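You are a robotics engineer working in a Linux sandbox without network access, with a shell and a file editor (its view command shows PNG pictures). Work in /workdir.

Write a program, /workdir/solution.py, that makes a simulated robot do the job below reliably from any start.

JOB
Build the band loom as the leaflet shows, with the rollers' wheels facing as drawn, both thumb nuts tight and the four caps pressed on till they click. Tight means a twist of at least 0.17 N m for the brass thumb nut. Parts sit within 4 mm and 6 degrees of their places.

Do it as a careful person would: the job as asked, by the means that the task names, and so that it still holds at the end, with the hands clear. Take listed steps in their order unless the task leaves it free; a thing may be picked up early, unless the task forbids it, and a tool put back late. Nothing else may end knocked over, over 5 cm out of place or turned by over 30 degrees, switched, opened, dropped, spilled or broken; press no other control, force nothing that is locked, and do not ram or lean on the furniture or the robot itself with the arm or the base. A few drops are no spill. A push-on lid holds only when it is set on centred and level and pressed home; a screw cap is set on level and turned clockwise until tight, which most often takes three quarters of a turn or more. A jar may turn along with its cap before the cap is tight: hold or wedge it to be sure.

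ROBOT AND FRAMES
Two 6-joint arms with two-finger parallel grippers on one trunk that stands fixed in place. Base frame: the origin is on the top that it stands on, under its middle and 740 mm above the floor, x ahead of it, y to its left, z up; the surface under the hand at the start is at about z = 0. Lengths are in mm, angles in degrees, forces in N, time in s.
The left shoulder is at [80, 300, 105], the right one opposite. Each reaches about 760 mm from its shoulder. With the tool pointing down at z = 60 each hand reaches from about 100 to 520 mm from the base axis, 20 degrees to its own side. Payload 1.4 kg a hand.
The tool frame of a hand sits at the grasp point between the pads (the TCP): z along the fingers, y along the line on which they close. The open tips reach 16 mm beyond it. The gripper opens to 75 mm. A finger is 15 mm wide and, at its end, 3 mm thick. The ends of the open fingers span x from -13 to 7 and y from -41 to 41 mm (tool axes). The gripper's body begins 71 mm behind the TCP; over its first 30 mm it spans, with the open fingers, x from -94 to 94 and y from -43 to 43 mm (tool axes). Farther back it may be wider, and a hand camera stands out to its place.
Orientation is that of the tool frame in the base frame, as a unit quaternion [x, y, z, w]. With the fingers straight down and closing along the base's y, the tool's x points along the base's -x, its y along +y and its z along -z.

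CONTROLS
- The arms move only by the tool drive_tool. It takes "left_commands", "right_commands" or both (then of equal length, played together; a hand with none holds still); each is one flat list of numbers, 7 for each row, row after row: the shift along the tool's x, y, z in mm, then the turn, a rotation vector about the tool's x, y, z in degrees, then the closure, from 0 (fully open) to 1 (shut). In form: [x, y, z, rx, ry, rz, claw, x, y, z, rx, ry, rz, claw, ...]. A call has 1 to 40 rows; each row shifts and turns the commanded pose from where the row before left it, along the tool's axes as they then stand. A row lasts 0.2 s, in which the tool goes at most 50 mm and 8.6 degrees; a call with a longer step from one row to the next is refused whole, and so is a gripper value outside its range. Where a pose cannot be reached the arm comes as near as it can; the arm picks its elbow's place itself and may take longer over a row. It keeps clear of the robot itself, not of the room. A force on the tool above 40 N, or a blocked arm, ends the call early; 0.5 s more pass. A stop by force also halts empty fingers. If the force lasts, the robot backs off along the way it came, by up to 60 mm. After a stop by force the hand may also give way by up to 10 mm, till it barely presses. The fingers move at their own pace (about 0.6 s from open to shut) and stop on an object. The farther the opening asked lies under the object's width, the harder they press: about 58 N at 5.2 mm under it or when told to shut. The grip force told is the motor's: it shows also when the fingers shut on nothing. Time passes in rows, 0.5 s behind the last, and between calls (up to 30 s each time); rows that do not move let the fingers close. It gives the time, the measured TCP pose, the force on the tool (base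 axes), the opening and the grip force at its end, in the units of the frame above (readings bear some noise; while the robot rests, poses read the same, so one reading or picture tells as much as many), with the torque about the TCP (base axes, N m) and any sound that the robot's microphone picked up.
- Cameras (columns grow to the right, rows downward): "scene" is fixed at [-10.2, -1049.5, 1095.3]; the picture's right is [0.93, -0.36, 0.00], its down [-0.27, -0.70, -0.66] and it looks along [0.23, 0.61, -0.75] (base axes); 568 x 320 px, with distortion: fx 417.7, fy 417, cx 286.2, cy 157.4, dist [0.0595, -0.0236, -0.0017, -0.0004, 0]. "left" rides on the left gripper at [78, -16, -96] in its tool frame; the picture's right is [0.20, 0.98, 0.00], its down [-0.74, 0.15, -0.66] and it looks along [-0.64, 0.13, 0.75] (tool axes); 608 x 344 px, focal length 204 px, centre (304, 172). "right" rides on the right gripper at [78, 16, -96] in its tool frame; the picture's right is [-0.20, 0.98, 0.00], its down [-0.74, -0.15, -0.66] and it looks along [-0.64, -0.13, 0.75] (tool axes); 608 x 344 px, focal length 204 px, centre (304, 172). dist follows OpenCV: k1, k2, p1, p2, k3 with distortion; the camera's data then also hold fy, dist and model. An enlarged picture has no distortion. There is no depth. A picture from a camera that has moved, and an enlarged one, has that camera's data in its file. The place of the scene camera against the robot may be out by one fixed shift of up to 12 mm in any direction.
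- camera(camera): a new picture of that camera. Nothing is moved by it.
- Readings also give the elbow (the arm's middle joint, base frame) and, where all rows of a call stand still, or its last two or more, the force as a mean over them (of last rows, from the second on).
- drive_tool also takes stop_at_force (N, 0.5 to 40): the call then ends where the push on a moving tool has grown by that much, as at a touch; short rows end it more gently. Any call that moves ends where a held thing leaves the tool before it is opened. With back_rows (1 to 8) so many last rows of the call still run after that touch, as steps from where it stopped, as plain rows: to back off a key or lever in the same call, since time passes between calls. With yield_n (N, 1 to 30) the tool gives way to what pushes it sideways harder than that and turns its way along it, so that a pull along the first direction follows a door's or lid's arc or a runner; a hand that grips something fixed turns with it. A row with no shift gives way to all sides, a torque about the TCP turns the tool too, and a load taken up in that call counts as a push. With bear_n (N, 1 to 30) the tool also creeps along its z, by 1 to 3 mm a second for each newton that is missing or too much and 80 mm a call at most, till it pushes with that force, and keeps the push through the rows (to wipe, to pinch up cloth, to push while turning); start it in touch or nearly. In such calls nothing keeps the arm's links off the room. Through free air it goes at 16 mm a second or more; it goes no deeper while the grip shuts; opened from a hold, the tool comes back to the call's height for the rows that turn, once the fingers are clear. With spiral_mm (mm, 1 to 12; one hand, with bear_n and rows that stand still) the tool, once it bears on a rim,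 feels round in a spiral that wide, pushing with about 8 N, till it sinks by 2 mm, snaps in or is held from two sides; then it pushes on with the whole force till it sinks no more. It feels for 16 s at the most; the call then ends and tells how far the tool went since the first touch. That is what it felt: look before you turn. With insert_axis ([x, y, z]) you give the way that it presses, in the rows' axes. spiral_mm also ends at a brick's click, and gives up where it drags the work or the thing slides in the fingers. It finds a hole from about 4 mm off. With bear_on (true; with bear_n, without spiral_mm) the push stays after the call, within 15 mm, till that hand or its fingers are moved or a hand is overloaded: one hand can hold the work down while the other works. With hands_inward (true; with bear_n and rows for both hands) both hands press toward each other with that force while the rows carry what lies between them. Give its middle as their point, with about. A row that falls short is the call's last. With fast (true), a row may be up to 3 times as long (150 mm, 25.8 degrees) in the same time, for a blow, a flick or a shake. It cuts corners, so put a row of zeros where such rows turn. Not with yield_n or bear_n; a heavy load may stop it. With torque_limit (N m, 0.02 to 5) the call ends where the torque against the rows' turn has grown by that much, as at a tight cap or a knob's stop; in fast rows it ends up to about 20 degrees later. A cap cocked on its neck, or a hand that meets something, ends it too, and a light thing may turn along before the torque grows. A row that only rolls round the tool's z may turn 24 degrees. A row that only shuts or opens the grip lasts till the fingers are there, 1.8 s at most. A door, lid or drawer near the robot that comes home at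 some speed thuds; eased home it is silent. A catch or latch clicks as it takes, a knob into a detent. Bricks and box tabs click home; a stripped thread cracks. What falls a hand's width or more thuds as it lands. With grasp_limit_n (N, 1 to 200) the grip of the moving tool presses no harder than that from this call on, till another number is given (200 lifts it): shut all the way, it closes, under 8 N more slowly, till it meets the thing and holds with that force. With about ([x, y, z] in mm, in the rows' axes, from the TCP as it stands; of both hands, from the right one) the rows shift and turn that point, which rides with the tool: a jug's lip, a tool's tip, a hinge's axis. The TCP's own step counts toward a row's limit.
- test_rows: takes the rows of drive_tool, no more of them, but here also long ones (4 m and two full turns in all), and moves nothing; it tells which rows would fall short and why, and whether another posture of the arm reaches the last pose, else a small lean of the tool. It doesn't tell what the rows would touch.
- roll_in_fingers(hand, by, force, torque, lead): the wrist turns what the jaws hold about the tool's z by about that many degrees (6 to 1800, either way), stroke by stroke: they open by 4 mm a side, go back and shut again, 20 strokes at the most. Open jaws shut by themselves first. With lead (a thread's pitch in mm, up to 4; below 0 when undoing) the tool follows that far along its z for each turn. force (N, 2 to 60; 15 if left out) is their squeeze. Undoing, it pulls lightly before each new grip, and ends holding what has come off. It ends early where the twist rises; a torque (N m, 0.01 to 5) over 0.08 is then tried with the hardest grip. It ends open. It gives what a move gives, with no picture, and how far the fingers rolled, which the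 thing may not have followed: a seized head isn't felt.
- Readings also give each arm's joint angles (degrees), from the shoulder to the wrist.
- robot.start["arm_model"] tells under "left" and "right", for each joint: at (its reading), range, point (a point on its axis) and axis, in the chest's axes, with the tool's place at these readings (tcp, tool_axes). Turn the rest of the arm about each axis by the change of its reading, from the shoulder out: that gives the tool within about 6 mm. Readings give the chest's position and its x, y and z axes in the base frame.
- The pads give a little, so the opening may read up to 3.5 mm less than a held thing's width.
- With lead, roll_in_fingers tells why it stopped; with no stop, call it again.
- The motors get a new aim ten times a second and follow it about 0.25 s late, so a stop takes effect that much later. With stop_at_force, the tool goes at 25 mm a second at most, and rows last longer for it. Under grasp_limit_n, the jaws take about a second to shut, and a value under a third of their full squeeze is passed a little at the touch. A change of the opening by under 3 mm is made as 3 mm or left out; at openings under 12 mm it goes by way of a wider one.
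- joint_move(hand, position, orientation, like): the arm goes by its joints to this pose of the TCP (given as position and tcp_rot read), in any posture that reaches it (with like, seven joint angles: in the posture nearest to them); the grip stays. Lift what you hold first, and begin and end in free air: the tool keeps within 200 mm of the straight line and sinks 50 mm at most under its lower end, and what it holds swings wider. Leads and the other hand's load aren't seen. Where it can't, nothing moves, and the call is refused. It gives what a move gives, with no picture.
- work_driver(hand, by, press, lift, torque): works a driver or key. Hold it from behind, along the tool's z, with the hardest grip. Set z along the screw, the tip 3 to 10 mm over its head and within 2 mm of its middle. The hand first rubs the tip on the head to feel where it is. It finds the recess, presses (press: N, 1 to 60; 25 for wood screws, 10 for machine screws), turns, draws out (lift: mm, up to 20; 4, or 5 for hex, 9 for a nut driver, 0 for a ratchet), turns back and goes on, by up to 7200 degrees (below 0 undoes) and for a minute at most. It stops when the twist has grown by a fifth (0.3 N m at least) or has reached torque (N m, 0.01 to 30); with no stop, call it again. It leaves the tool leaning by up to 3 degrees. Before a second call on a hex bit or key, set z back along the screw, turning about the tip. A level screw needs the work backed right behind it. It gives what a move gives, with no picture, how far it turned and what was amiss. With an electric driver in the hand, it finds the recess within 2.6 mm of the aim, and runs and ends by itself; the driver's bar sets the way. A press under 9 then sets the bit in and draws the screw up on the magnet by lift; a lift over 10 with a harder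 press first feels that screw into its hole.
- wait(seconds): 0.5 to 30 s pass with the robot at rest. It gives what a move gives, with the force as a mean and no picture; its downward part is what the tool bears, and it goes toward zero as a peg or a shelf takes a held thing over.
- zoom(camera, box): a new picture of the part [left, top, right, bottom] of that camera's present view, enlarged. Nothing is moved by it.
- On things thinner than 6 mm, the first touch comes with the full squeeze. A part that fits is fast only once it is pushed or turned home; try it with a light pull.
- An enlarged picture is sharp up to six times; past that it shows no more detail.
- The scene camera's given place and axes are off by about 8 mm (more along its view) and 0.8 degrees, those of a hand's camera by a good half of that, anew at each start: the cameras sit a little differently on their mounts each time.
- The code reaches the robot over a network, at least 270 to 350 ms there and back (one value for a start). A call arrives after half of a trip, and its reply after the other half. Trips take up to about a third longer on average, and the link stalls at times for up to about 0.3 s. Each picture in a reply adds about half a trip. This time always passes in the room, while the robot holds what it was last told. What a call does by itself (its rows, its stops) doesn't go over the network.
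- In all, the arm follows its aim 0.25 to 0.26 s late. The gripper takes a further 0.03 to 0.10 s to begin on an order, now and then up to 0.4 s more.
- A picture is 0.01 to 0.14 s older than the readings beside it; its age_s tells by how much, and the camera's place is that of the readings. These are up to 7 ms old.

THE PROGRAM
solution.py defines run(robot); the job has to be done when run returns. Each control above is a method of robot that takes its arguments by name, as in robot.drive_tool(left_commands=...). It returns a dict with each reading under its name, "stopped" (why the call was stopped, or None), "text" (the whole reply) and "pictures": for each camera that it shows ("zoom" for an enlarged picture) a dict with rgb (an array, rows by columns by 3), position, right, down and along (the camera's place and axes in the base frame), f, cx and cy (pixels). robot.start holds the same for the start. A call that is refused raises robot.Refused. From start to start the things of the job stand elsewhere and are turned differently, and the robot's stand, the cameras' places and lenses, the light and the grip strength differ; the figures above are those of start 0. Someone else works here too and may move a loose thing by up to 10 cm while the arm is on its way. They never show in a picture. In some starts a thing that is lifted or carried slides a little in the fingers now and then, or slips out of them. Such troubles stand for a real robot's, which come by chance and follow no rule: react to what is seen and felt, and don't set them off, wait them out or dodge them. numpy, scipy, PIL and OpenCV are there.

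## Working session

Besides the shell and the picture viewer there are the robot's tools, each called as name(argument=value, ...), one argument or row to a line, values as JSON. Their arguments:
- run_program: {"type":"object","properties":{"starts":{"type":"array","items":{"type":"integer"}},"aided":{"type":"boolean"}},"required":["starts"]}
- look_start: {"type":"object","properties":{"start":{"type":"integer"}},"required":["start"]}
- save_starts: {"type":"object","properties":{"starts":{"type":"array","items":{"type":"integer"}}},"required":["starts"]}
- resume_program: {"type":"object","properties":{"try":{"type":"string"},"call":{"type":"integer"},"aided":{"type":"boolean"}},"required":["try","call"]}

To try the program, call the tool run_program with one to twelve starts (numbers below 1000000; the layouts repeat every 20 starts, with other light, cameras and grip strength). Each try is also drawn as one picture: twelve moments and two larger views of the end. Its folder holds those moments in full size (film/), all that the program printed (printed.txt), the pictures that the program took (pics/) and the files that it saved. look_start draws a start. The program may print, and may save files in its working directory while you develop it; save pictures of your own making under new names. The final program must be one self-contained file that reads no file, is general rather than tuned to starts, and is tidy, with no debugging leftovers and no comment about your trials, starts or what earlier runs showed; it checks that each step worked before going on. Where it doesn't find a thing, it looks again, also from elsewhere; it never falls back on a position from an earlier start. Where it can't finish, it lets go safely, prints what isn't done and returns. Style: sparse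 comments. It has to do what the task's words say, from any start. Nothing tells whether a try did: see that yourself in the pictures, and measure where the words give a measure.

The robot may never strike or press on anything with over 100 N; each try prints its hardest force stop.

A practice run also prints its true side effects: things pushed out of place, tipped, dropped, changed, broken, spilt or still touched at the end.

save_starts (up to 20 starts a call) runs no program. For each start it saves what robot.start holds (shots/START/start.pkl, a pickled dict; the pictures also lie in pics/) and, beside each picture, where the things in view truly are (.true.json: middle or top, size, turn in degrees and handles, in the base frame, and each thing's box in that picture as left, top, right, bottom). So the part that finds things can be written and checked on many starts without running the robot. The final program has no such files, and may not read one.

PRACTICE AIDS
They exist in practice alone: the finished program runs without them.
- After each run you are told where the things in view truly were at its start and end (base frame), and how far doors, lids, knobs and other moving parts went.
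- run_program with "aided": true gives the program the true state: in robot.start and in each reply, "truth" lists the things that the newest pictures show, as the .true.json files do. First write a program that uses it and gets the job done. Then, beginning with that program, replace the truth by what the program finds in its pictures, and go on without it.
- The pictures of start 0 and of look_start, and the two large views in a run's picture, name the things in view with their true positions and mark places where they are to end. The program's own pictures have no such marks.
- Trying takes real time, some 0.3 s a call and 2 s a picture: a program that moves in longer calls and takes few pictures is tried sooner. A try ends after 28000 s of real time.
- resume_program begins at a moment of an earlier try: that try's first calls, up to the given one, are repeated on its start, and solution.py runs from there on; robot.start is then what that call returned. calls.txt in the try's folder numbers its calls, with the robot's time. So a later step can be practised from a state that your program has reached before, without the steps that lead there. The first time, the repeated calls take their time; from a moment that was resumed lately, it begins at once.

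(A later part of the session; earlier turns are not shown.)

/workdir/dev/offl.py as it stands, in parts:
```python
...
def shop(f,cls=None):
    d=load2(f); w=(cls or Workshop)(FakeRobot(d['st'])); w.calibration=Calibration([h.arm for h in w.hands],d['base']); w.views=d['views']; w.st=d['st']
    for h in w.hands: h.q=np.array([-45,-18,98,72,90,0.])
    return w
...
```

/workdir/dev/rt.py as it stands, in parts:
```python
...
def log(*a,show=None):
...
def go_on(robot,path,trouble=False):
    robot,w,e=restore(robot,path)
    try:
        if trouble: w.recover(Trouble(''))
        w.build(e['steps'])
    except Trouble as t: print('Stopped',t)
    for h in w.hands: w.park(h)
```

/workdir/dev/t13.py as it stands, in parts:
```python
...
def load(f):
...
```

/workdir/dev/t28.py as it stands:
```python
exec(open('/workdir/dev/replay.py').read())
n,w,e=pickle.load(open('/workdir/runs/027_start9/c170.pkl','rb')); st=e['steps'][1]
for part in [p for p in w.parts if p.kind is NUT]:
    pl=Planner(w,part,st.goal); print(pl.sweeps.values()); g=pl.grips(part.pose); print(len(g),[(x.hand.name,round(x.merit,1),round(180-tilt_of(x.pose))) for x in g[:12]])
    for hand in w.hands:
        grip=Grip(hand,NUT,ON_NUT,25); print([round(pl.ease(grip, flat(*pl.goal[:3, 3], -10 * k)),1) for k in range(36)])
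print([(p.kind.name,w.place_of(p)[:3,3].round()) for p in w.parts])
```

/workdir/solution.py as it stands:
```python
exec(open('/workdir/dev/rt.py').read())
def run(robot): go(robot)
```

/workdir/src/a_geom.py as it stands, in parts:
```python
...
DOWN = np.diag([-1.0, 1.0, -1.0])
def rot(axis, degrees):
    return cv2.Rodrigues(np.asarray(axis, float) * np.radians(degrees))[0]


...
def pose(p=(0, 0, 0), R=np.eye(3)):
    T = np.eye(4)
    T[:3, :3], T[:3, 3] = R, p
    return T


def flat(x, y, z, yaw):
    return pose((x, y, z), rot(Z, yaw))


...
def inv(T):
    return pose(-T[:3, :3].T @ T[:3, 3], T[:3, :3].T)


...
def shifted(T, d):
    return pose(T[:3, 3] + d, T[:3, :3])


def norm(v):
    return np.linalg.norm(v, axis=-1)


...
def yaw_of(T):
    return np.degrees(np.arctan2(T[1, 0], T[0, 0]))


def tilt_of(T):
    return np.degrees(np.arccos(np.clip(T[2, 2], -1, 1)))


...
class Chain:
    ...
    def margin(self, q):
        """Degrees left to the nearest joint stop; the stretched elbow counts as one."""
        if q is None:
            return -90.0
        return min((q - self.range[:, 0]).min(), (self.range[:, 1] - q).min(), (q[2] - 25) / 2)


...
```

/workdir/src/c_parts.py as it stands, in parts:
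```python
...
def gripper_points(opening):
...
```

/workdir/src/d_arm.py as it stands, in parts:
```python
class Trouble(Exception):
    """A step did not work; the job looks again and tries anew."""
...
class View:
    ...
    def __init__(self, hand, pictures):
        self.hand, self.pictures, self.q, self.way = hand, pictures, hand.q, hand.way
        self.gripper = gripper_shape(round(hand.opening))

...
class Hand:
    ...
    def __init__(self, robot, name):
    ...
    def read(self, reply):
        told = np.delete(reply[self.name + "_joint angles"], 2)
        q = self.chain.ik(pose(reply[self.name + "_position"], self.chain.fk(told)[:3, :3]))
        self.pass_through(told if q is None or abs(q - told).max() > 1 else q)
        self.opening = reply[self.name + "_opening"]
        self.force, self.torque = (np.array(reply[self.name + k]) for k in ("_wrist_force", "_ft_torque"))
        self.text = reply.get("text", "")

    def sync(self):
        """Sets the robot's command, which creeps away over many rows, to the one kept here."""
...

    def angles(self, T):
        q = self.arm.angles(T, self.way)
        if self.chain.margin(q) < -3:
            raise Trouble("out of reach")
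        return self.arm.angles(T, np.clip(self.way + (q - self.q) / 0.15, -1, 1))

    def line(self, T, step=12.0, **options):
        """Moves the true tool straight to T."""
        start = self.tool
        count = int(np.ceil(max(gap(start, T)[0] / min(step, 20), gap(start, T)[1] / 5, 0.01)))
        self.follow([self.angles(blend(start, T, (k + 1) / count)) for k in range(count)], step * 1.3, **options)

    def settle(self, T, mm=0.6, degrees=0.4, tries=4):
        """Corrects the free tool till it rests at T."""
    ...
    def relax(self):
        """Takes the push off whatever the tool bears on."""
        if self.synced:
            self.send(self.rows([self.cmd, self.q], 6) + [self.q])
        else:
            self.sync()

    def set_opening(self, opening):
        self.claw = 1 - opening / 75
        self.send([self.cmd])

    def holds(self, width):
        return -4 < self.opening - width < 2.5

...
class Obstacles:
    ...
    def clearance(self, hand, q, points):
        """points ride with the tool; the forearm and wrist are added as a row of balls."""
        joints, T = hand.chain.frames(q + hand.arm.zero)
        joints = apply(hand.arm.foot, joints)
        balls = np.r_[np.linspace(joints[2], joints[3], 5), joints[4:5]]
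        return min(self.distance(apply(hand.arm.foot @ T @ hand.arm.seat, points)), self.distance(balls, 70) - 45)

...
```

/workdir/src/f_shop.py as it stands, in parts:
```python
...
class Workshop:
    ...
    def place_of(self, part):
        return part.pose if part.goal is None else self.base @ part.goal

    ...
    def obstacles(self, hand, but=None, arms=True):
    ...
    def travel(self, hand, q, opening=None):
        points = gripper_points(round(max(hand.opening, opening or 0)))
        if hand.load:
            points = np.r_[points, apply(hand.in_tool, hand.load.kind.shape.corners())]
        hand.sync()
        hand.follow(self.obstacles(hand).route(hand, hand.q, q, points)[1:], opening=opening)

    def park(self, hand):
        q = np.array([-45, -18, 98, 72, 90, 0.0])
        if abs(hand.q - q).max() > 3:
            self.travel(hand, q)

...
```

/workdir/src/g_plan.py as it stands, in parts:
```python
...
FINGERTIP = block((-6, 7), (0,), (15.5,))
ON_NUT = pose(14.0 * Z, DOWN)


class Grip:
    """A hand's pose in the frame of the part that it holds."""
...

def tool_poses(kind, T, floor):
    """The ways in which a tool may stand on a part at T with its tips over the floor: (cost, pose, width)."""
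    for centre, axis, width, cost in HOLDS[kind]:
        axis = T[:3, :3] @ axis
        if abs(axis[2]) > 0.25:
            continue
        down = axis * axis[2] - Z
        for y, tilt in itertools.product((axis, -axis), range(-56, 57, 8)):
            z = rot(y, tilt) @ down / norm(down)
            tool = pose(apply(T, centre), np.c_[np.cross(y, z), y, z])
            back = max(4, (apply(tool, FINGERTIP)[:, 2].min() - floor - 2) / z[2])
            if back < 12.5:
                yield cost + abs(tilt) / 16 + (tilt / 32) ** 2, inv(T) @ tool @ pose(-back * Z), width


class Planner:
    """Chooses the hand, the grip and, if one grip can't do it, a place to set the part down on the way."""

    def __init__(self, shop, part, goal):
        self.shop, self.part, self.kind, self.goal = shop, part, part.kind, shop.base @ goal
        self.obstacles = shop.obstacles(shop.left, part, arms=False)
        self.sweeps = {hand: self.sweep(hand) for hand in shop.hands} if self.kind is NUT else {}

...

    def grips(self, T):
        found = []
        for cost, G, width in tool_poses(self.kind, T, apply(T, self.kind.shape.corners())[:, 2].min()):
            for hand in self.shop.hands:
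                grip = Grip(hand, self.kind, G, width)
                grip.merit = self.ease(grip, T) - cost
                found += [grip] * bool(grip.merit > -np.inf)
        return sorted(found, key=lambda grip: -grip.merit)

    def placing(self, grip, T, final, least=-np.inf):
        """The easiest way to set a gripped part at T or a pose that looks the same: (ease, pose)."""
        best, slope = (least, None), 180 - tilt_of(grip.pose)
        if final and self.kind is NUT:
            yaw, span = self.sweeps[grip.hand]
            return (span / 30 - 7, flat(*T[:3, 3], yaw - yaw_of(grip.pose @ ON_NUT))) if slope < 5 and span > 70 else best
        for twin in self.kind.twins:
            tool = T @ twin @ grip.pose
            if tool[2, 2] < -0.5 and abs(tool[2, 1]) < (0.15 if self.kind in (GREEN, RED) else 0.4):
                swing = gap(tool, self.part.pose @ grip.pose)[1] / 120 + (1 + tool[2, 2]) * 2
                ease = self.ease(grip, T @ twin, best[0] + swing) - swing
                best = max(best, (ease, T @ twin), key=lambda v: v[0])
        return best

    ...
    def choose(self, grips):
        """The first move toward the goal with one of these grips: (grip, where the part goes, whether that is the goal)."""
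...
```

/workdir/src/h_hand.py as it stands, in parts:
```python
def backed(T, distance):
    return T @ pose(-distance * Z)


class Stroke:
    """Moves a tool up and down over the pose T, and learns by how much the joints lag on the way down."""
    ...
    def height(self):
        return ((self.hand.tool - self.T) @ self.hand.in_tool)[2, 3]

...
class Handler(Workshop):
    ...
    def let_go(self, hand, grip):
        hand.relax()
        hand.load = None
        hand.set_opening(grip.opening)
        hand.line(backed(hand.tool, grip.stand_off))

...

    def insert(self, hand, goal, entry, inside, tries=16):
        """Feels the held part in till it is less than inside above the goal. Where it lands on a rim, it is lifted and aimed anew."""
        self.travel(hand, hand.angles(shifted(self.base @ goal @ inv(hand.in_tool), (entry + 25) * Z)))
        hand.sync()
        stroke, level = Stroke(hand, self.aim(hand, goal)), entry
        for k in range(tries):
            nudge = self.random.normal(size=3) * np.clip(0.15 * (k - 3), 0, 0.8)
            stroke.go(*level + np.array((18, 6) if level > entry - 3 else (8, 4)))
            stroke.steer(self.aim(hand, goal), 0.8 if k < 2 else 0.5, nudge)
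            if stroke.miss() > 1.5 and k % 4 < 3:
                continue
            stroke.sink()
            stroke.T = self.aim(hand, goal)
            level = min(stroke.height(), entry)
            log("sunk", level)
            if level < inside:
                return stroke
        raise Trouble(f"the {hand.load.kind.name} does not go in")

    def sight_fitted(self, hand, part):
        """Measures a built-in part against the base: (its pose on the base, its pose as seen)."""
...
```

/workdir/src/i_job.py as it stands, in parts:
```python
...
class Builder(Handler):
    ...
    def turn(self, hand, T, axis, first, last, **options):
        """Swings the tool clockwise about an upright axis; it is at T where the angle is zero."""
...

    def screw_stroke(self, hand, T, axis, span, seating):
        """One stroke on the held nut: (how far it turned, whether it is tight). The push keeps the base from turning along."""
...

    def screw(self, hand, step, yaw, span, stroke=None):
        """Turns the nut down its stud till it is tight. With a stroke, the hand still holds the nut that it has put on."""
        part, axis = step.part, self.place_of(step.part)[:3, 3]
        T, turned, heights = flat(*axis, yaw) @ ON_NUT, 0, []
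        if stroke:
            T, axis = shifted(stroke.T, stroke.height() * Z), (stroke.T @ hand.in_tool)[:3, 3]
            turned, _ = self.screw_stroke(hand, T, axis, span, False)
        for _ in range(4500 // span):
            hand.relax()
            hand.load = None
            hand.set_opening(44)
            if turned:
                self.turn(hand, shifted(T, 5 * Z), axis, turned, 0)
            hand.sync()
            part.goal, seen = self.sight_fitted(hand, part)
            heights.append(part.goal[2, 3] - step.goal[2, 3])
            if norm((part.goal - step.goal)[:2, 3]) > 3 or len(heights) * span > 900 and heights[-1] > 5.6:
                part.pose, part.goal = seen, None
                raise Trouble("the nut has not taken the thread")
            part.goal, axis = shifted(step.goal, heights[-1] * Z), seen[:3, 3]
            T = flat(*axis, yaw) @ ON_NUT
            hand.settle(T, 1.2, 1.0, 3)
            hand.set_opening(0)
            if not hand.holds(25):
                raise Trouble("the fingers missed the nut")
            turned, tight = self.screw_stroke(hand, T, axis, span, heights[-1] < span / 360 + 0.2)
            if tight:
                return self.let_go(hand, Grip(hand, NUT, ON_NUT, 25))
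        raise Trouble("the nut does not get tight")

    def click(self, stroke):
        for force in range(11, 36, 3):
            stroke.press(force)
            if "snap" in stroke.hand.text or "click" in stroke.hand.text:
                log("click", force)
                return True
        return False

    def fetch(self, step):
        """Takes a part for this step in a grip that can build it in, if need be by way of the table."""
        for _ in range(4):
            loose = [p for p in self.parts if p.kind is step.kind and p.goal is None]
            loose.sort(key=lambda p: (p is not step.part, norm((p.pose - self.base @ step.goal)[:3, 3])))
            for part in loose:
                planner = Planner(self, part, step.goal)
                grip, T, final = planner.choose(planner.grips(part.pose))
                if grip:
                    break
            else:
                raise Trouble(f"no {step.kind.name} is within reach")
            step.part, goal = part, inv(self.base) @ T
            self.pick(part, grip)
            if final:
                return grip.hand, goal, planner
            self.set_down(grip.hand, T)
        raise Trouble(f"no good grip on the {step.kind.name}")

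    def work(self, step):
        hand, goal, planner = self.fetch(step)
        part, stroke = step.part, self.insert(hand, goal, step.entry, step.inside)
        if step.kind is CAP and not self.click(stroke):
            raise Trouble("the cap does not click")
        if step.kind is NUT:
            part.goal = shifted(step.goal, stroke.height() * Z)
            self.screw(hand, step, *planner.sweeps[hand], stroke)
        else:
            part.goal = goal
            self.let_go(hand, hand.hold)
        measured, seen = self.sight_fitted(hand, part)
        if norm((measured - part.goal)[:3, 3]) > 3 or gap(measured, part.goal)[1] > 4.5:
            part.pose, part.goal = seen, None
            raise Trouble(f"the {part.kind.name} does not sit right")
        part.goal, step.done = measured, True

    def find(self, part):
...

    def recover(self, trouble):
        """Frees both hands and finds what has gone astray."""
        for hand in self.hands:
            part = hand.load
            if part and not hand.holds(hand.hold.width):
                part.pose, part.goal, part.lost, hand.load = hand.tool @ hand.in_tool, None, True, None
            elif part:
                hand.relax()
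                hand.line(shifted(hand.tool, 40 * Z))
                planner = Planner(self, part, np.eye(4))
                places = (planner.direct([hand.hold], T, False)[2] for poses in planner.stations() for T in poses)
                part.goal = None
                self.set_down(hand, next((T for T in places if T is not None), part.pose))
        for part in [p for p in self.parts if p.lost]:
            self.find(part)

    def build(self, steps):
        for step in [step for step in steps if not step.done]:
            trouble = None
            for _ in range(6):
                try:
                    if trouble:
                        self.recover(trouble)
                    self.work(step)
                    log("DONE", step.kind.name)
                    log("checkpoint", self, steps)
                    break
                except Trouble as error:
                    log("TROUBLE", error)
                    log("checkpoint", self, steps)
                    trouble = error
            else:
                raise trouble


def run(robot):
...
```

```bash
cd /workdir && cat >> dev/t28.py <<'EOF'
print(w.right.chain.range)
hand=w.right; grip=Grip(hand,NUT,ON_NUT,25)
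for k in range(0,36,3):
    tool=flat(*pl.goal[:3,3],-10*k)@ON_NUT; pts=gripper_points(41); tips=pts[:,2]>5
    Q=[hand.arm.angles(P) for P in (tool, tool @ pose(-grip.stand_off * Z), shifted(tool, 40 * Z))]
    print(k,Q[0],[round(hand.chain.margin(q),1) for q in Q],[round(v,1) for v in (pl.obstacles.clearance(hand,Q[0],pts[tips]),pl.obstacles.clearance(hand,Q[0],pts[~tips]),pl.obstacles.clearance(hand,Q[1],gripper_points(75)))])
EOF
python3 dev/t28.py | tail -19; cat runs/02[2-4]*/solution.py | head -80
```

```text
[('post', array([259., 181.,  54.])), ('post', array([262., 263.,  54.])), ('post', array([324., 179.,  54.])), ('post', array([327., 261.,  54.])), ('card pack', array([427., 251.,  37.])), ('comb', array([434., 167.,  47.])), ('bar', array([331., -28.,  71.])), ('nut', array([ 476., -513.,    5.])), ('nut', array([ 465., -139.,    5.])), ('green roller', array([ 319., -339.,   28.])), ('red roller', array([ 321., -412.,   29.])), ('cap', array([221., -40.,   9.])), ('cap', array([ 182., -106.,   10.])), ('cap', array([505., -87.,   9.])), ('cap', array([ 477., -224.,    9.]))]
[[-148.  173.]
 [ -88.  118.]
 [   2.  175.]
 [ -88.   88.]
 [   2.  178.]
 [-118.  118.]]
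0 [37.14 41.48 53.83 85.01 87.83 40.09] [np.float64(3.0), np.float64(-5.8), np.float64(-9.3)] [np.float64(9.3), np.float64(18.1), 25.0]
3 [35.27 35.98 62.98 81.44 87.79 68.22] [np.float64(6.6), np.float64(-1.2), np.float64(-4.0)] [np.float64(7.2), np.float64(18.0), 25.0]
6 [34.76 29.94 72.49 78.03 87.72 97.71] [np.float64(10.0), np.float64(2.8), np.float64(0.3)] [np.float64(7.1), np.float64(18.0), 25.0]
9 [ 35.97  24.7   80.23  75.5   87.62 128.92] [np.float64(-10.9), np.float64(-10.9), np.float64(-10.9)] [np.float64(7.0), np.float64(18.1), 25.0]
12 [ 38.79  21.47  84.76  74.13  87.53 161.73] [np.float64(-43.7), np.float64(-43.7), np.float64(-43.7)] [np.float64(7.0), np.float64(18.0), 25.0]
15 [  42.38   21.09   85.24   73.91   87.48 -164.68] [np.float64(-46.7), np.float64(-46.7), np.float64(-46.7)] [np.float64(7.2), np.float64(18.0), 25.0]
18 [  45.46   23.68   81.57   74.86   87.49 -131.59] [np.float64(-13.6), np.float64(-13.6), np.float64(-13.6)] [np.float64(9.3), np.float64(18.1), 25.0]
21 [ 47.06  28.53  74.44  77.05  87.55 -99.99] [np.float64(10.9), np.float64(3.8), np.float64(1.3)] [np.float64(7.1), np.float64(17.9), 25.0]
24 [ 46.9   34.51  65.17  80.32  87.63 -70.15] [np.float64(7.7), np.float64(0.1), np.float64(-2.7)] [np.float64(7.2), np.float64(18.0), 25.0]
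27 [ 45.29  40.29  55.71  84.03  87.72 -41.76] [np.float64(4.0), np.float64(-4.5), np.float64(-7.9)] [np.float64(7.3), np.float64(18.2), 25.0]
30 [ 42.74  44.27  48.92  86.91  87.79 -14.32] [np.float64(1.1), np.float64(-8.7), np.float64(-13.3)] [np.float64(7.5), np.float64(18.1), 25.0]
33 [39.82 44.75 48.14 87.33 87.83 12.77] [np.float64(0.7), np.float64(-9.3), np.float64(-14.2)] [np.float64(7.6), np.float64(18.0), 25.0]
exec(open('/workdir/dev/rt.py').read()); exec(open('/workdir/dev/put.py').read())
def run(robot):
    robot,w,e=restore(robot,'021_start9/nuton'); part,grip,goal=e['part'],e['grip'],e['goal']; hand=grip.hand
    log('range',hand.chain.range.ravel(),'q',hand.q,'in_tool',untwist(hand.in_tool))
    c=(e['T']@hand.in_tool)[:3,3].copy(); zb=c[2]-89.6; z=89.6
    tool=lambda a,z: pose((c[0],c[1],zb+z+14.2),rot(Z,a)@DOWN)
    ok=[a for a in range(-180,180,10) if hand.chain.margin(hand.arm.angles(tool(a,86)))>4]; log('ok',ok)
    a=yaw_of(hand.tool@pose(R=DOWN)); log('now',a)
    ys=np.arange(a-260,a+261,5); m=np.array([hand.chain.margin(hand.arm.angles(tool(y,86)))>4 for y in ys]); i=j=52
    while m[i-1]: i-=1
    while m[j+1]: j+=1
    mid=(ys[i]+ys[j])/2; half=min(75,(ys[j]-ys[i])/2); hi,lo=mid+half,mid-half; log('span',ys[i],ys[j],hi,lo)
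    def arc(a0,a1,z0,z1,**o):
        n=int(np.ceil(abs(a1-a0)/5.5))+1
        hand.follow([hand.arm.angles(tool(a,h),hand.way) for a,h in zip(np.linspace(a0,a1,n),np.linspace(z0,z1,n))][1:],**o)
    def see():
        view=hand.look(apply(w.base@goal,NUT.shape.corners()*2))
        base=w.sight_base(view,w.things()[1:])
        g=pose((-66,-34,z))
        fit=Fit(view.pictures,NUT.shape,inv(view.camera)@base@g,resting_spread(g,1,.1,2,1),view.hidden(w.things(part)))
        P=inv(base)@view.camera@fit.pose
        log('nut',fit.score,fit.count,untwist(P)[:5],'tcp',(inv(base)@hand.tool)[:3,3],show=(view,fit)); return P[2,3]
    # first turn while still held
    arc(a,lo,z-4,z-5); a=lo; total=0; hand.relax(); hand.load=None; part.goal=goal
    for k in range(14):
        hand.set_opening(40); arc(a,hi,z,z); hand.settle(tool(hi,z),1,1,2); z=see()
        hand.set_opening(0,20); t0=hand.torque.copy(); log('shut',hand.opening,hand.grip,t0)
        for a0,a1 in zip(np.linspace(hi,lo,4)[:-1],np.linspace(hi,lo,4)[1:]):
            arc(a0,a1,z-1,z-1); a=a1
            log('  turn',a1,'lag',hand.cmd-hand.q,'tq',hand.torque,'F',hand.force,'off',(hand.tool-tool(a1,z))[:3,3],extra(hand))
        hand.relax()
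        if abs((hand.cmd-hand.q)[5])>3: break
exec(open('/workdir/dev/rt.py').read()); exec(open('/workdir/dev/put.py').read())
def run(robot):
    robot,w,e=restore(robot,'021_start9/nuton'); part,grip,goal=e['part'],e['grip'],e['goal']; hand=grip.hand
    robot.n=271; hand.load=None; part.goal=goal; hand.claw=1-40/75
    hand.read(robot.wait(seconds=0.5)); hand.cmd=hand.q; hand.sync()
    st={'z':83.3}
    def see():
        view=hand.look(apply(w.base@goal,NUT.shape.corners()*2))
        base=w.sight_base(view,w.things()[1:])
        g=pose((-66,-34,st['z']))
        fit=Fit(view.pictures,NUT.shape,inv(view.camera)@base@g,resting_spread(g,1,.1,2,1),view.hidden(w.things(part)))
        P=inv(base)@view.camera@fit.pose; st['c']=(view.camera@fit.pose)[:3,3]
        log('nut',fit.score,fit.count,untwist(P)[:5],'tcp',(inv(base)@hand.tool)[:3,3],'base',base[:2,3],yaw_of(base),show=(view,fit))
    tool=lambda a,dz: pose(st['c']+(14.2+dz)*Z,rot(Z,a)@DOWN)
    def arc(a0,a1,dz,**o):
        n=int(np.ceil(abs(a1-a0)/5.5))+1
        hand.follow([hand.arm.angles(tool(a,dz),hand.way) for a in np.linspace(a0,a1,n)][1:],**o)
    hi=127
    for force,press in ((10,0),(10,8),(20,0),(20,10),(35,14),(200,20)):
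        see(); hand.settle(tool(hi,0),1,1,2); see()
        hand.set_opening(0,force); log('shut',force,press,hand.opening,hand.grip,hand.torque)
        if press: hand.line(tool(hi,-press),4); log('press',hand.force,hand.torque)
        a=hi
        for da in (2,2,2,2,2,5,5,10):
            arc(a,a-da,-press); a-=da
            log('  turn',hi-a,'lag6',(hand.cmd-hand.q)[5],'tq',hand.torque,'F',hand.force,'off',(hand.tool-tool(a,0))[:3,3],extra(hand)[1:])
        hand.line(tool(a,0),6); hand.set_opening(40); arc(a,hi,0); hand.sync()
    see()
exec(open('/workdir/dev/rt.py').read()); exec(open('/workdir/dev/put.py').read())
def run(robot):
    robot,w,_=restore(robot,'021_start9/bar')
    for k,(x,y) in enumerate(POST_SLOTS):
        put(w,POST,pose((x,y,53.3)),16.7); checkpoint(w,'post%d'%k)
    put(w,GREEN,pose((-135,0,64.3)),50,7); checkpoint(w,'green')
    put(w,RED,pose((135,0,64.3)),50,7); checkpoint(w,'red')
    put(w,CAP,pose((-135,-46,101.5)),7.3,36); checkpoint(w,'cap')
    put(w,COMB,pose((74,0,46.3)),16.7,7); checkpoint(w,'comb')
    put(w,PACK,pose((8,0,36.3)),16.7,7); checkpoint(w,'pack')
```

```bash
cd /workdir && python3 - <<'EOF'
import re
def sub(f,a,b,n=1):
    s=open(f).read(); assert s.count(a)>=1,(f,a); open(f,'w').write(s.replace(a,b) if n==0 else s.replace(a,b,n))
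sub('src/a_geom.py','''def norm(v):''','''def backed(T, distance):
    return T @ pose(-distance * Z)


def norm(v):''')
sub('src/h_hand.py','''def backed(T, distance):
    return T @ pose(-distance * Z)


''','')
sub('src/d_arm.py','''    def angles(self, T):
        q = self.arm.angles(T, self.way)
        if self.chain.margin(q) < -3:
            raise Trouble("out of reach")
        return self.arm.angles(T, np.clip(self.way + (q - self.q) / 0.15, -1, 1))
''','''    def leaning(self, T):
        """T, leant about the TCP as far as the stop of the wrist asks."""
        for _ in range(4):
            q = self.arm.angles(T)
            if q is None or q[3] < 86.3:
                break
            T = pose(T[:3, 3], rot(rot(Z, self.chain.sign * q[0]) @ Y, 0.6 * (86 - q[3])) @ T[:3, :3])
        return T

    def angles(self, T):
        T = self.leaning(T)
        q = self.arm.angles(T, self.way)
        if self.chain.margin(q) < -3:
            raise Trouble("out of reach")
        return self.arm.angles(T, np.clip(self.way + (q - self.q) / 0.15, -1, 1))
''')
s=open('src/g_plan.py').read()
a=s.index('    def __init__(self, shop, part, goal):'); b=s.index('    def grips(self, T):')
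s=s[:a]+'''    def __init__(self, shop, part, step):
        self.shop, self.part, self.kind = shop, part, part.kind
        self.goal, self.rise = shop.base @ step.goal, step.entry + 18
        self.obstacles, self.sweeps = shop.obstacles(shop.left, part, arms=False), {}

    def sweep(self, hand, tilt, rise):
        """How far a hand, tilted so, can turn the nut at the goal in one stroke, and the yaw at which it begins."""
        if (hand, tilt, rise) not in self.sweeps:
            grip, places = nut_grip(hand, tilt), [flat(*self.goal[:3, 3], -10 * k) for k in range(36)]
            free = [self.ease(grip, T, 8) > -3 for T in places] * 2 + [False]
            runs = sorted(((free.index(False, k) - k, k) for k in range(36) if free[k]), reverse=True)
            count, k = next((run for run in runs if self.ease(grip, places[run[1]], rise) > -3), (0, 0))
            self.sweeps[hand, tilt, rise] = min(200, 10 * count - 20), -10 * k
        return self.sweeps[hand, tilt, rise]

    def turning_grip(self, hands):
        """The grip that turns the nut best: (grip, span, yaw)."""
        hand, tilt = max(itertools.product(hands, (0, 8, 16, 24, -8, -16, -24)), key=lambda v: self.sweep(*v, 8)[0] - 3 * abs(v[1]))
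        return nut_grip(hand, tilt), *self.sweep(hand, tilt, 8)

    def ease(self, grip, T, rise=24, least=-np.inf):
        """Zero if the grip has all the room it wants at a part at T and up to rise above; less if it is tight, or -inf."""
        hand, tool = grip.hand, T @ grip.pose
        at = hand.arm.angles(tool)
        margin = hand.chain.margin(at)
        if margin >= 2:
            margin = min(margin, hand.chain.margin(hand.arm.angles(shifted(tool, rise * Z))))
        ease = -max(0, 9 - margin) * 0.6
        if margin < 2 or ease <= least:
            return -np.inf
        before = hand.arm.angles(hand.leaning(backed(tool, grip.stand_off)))
        if hand.chain.margin(before) < 1:
            return -np.inf
        points = gripper_points(round(grip.opening))
        tips = points[:, 2] > 5
        room = self.obstacles.clearance(hand, at, points[~tips])
        if room < 2.5 or self.obstacles.clearance(hand, at, points[tips]) < 0.5:
            return -np.inf
        room = min(room, self.obstacles.clearance(hand, before, gripper_points(75)))
        return ease - max(0, 8 - room) * 0.8 if room > 2.5 else -np.inf

'''+s[b:]
s=s.replace('''        best, slope = (least, None), 180 - tilt_of(grip.pose)
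        if final and self.kind is NUT:
            yaw, span = self.sweeps[grip.hand]
            return (span / 30 - 7, flat(*T[:3, 3], yaw - yaw_of(grip.pose @ ON_NUT))) if slope < 5 and span > 70 else best
''','''        best = (least, None)
        if final and self.kind is NUT:
            tilt = 8 * round(np.degrees(np.arcsin(grip.pose[2, 0])) / 8)
            span, yaw = self.sweep(grip.hand, tilt, self.rise) if abs(tilt) <= 32 and grip.pose[2, 2] < 0 else (0, 0)
            yaw -= yaw_of(grip.pose @ inv(nut_grip(grip.hand, tilt).pose))
            return (span / 40 - 5, flat(*T[:3, 3], yaw)) if span > 50 else best
''')
s=s.replace("ease = self.ease(grip, T @ twin, best[0] + swing) - swing","ease = self.ease(grip, T @ twin, self.rise if final else 24, best[0] + swing) - swing")
s=s.replace("ON_NUT = pose(14.0 * Z, DOWN)\n","")
s=s.replace('''def tool_poses(''','''def nut_grip(hand, tilt):
    return Grip(hand, NUT, backed(pose(2.6 * Z, rot(Y, tilt) @ DOWN), 11.4), 25)


def tool_poses(''')
open('src/g_plan.py','w').write(s)

s=open('src/i_job.py').read()
a=s.index('    def screw(self'); b=s.index('    def click(')
s=s[:a]+'''    def start_nut(self, step, stroke, span):
        """Gives the nut that the hand has put on its stud its first turn, and leaves it there."""
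        hand, part = stroke.hand, step.part
        part.goal = shifted(step.goal, stroke.height() * Z)
        self.screw_stroke(hand, shifted(stroke.T, stroke.height() * Z), (stroke.T @ hand.in_tool)[:3, 3], span, False)
        self.let_go(hand, hand.hold)

    def screw(self, step):
        """Turns the nut down its stud till it is tight."""
        part, heights = step.part, []
        grip, span, yaw = Planner(self, part, step).turning_grip(self.hands)
        log("turning", grip.hand.name, 180 - tilt_of(grip.pose), span, yaw)
        if span < 30:
            raise Trouble("the nut is out of reach")
        hand, T = grip.hand, flat(*self.place_of(part)[:3, 3], yaw) @ grip.pose
        self.park(self.hands[hand is self.left])
        self.travel(hand, hand.angles(backed(T, grip.stand_off)), 44)
        self.sight_fitted(hand, part)
        hand.line(shifted(flat(*self.place_of(part)[:3, 3], yaw) @ grip.pose, 5 * Z))
        for _ in range(4500 // span):
            hand.sync()
            measured, seen = self.sight_fitted(hand, part)
            heights.append(measured[2, 3] - step.goal[2, 3])
            if norm((measured - step.goal)[:2, 3]) > 3 or len(heights) * span > 900 and heights[-1] > 5.6:
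                part.pose, part.goal = seen, None
                raise Trouble("the nut has not taken the thread")
            part.goal, axis = shifted(step.goal, heights[-1] * Z), seen[:3, 3]
            T = flat(*axis, yaw) @ grip.pose
            hand.settle(T, 1.2, 1.0, 3)
            hand.set_opening(0)
            if not hand.holds(25):
                raise Trouble("the fingers missed the nut")
            turned, tight = self.screw_stroke(hand, T, axis, span, heights[-1] < span / 360 + 0.2)
            if tight:
                return self.let_go(hand, grip)
            hand.relax()
            hand.set_opening(44)
            self.turn(hand, shifted(T, 5 * Z), axis, turned, 0)
        raise Trouble("the nut does not get tight")

'''+s[b:]
s=s.replace("planner = Planner(self, part, step.goal)","planner = Planner(self, part, step)")
s=s.replace('''                return grip.hand, goal, planner''','''                return grip.hand, goal, planner''')
a=s.index('    def work(self'); b=s.index('        measured, seen = self.sight_fitted(hand, part)\n        if norm((measured - part.goal)')
s=s[:a]+'''    def put_in(self, step):
        hand, goal, planner = self.fetch(step)
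        part, stroke = step.part, self.insert(hand, goal, step.entry, step.inside)
        if step.kind is NUT:
            tilt = 8 * round(np.degrees(np.arcsin(hand.hold.pose[2, 0])) / 8)
            return self.start_nut(step, stroke, planner.sweep(hand, tilt, planner.rise)[0])
        if step.kind is CAP and not self.click(stroke):
            raise Trouble("the cap does not click")
        part.goal = goal
        self.let_go(hand, hand.hold)
'''+s[b:]
s=s.replace('''        part.goal, step.done = measured, True
''','''        part.goal = measured

    def work(self, step):
        if not step.part or step.part.goal is None:
            self.put_in(step)
        if step.kind is NUT:
            self.screw(step)
        step.done = True
''')
s=s.replace("def recover(self, trouble):","def recover(self, step, trouble):").replace("self.recover(trouble)","self.recover(step, trouble)").replace("Planner(self, part, np.eye(4))","Planner(self, part, step)")
open('src/i_job.py','w').write(s)
sub('src/h_hand.py','inside, tries=16','inside, tries=24')
sub('dev/rt.py',"w.recover(Trouble(''))","w.recover([s for s in e['steps'] if not s.done][0],Trouble(''))")
EOF
cat > dev/t28.py <<'EOF'
exec(open('/workdir/dev/replay.py').read())
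for r in ('027_start9/c170','027_start0/c139'):
  n,w,e=pickle.load(open('/workdir/runs/%s.pkl'%r,'rb'))
  for st in e['steps'][1:3]:
    for part in [p for p in w.parts if p.kind is NUT]:
        t=time.time(); pl=Planner(w,part,st); g,T,f=pl.choose(pl.grips(part.pose)); print(r,part.pose[:3,3],g and (g.hand.name,np.degrees(np.arcsin(g.pose[2,0])).round(),f),round(time.time()-t,1))
    t=time.time(); g,span,yaw=pl.turning_grip(w.hands); print(g.hand.name,span,yaw,round(time.time()-t,1),{(h.name[0],t):v[0] for (h,t,r),v in pl.sweeps.items() if r==8})
EOF
python3 dev/t28.py
```

```text
027_start9/c170 [ 476.14 -513.49    4.55] ('right', np.float64(-8.0), True) 0.4
027_start9/c170 [ 465.39 -139.02    4.73] ('right', np.float64(-8.0), True) 0.4
right 200 -210 0.3 {('l', 0): -10, ('l', 8): 0, ('l', 16): 10, ('l', 24): 10, ('l', -8): 10, ('l', -16): 130, ('l', -24): 140, ('r', 0): 40, ('r', 8): 20, ('r', 16): 20, ('r', 24): 20, ('r', -8): 200, ('r', -16): 170, ('r', -24): 160}
027_start9/c170 [ 476.14 -513.49    4.55] ('right', np.float64(-0.0), True) 0.3
027_start9/c170 [ 465.39 -139.02    4.73] ('right', np.float64(0.0), True) 0.3
right 200 -190 0.4 {('l', 0): 50, ('l', 8): 20, ('l', 16): 20, ('l', 24): 20, ('l', -8): 200, ('l', -16): 180, ('l', -24): 160, ('r', 0): 200, ('r', 8): 50, ('r', 16): 30, ('r', 24): 30, ('r', -8): 200, ('r', -16): 200, ('r', -24): 180}
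027_start0/c139 [ 574.98 -549.46    7.09] ('right', np.float64(-32.0), True) 0.1
027_start0/c139 [ 509.07 -524.03   13.12] ('right', np.float64(-16.0), True) 0.3
right 170 -240 0.2 {('l', 0): -20, ('l', 8): -20, ('l', 16): -20, ('l', 24): -10, ('l', -8): -20, ('l', -16): -20, ('l', -24): 30, ('r', 0): 30, ('r', 8): 20, ('r', 16): 20, ('r', 24): 10, ('r', -8): 170, ('r', -16): 160, ('r', -24): 150}
027_start0/c139 [ 574.98 -549.46    7.09] ('right', np.float64(-32.0), True) 0.1
027_start0/c139 [ 509.07 -524.03   13.12] ('right', np.float64(-16.0), True) 0.3
right 200 -210 0.3 {('l', 0): -20, ('l', 8): -20, ('l', 16): 0, ('l', 24): 0, ('l', -8): -20, ('l', -16): 50, ('l', -24): 110, ('r', 0): 200, ('r', 8): 50, ('r', 16): 30, ('r', 24): 30, ('r', -8): 200, ('r', -16): 180, ('r', -24): 170}
```

```bash
cd /workdir && python3 - <<'EOF'
s=open('src/i_job.py').read()
s=s.replace("        part, heights = step.part, []\n","        part, heights, turned = step.part, [], np.inf\n")
s=s.replace("heights[-1] < span / 360 + 0.2)","heights[-1] < (1.8 if turned < span else span / 360 + 0.2))")
open('src/i_job.py','w').write(s)
EOF
cat > tools/sub.py <<'EOF'
def sub(f,a,b):
    f='/workdir/src/'+f if '/' not in f else f
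    s=open(f).read(); assert s.count(a)==1,(f,a,s.count(a)); open(f,'w').write(s.replace(a,b))
def between(f,a,b,new):
    f='/workdir/src/'+f; s=open(f).read(); i=s.index(a); j=s.index(b,i) if b else len(s); open(f,'w').write(s[:i]+new+s[j:])
EOF
nproc; free -g | head -2
```

```text
2
               total        used        free      shared  buff/cache   available
Mem:               3           0           3           0           0           3
```

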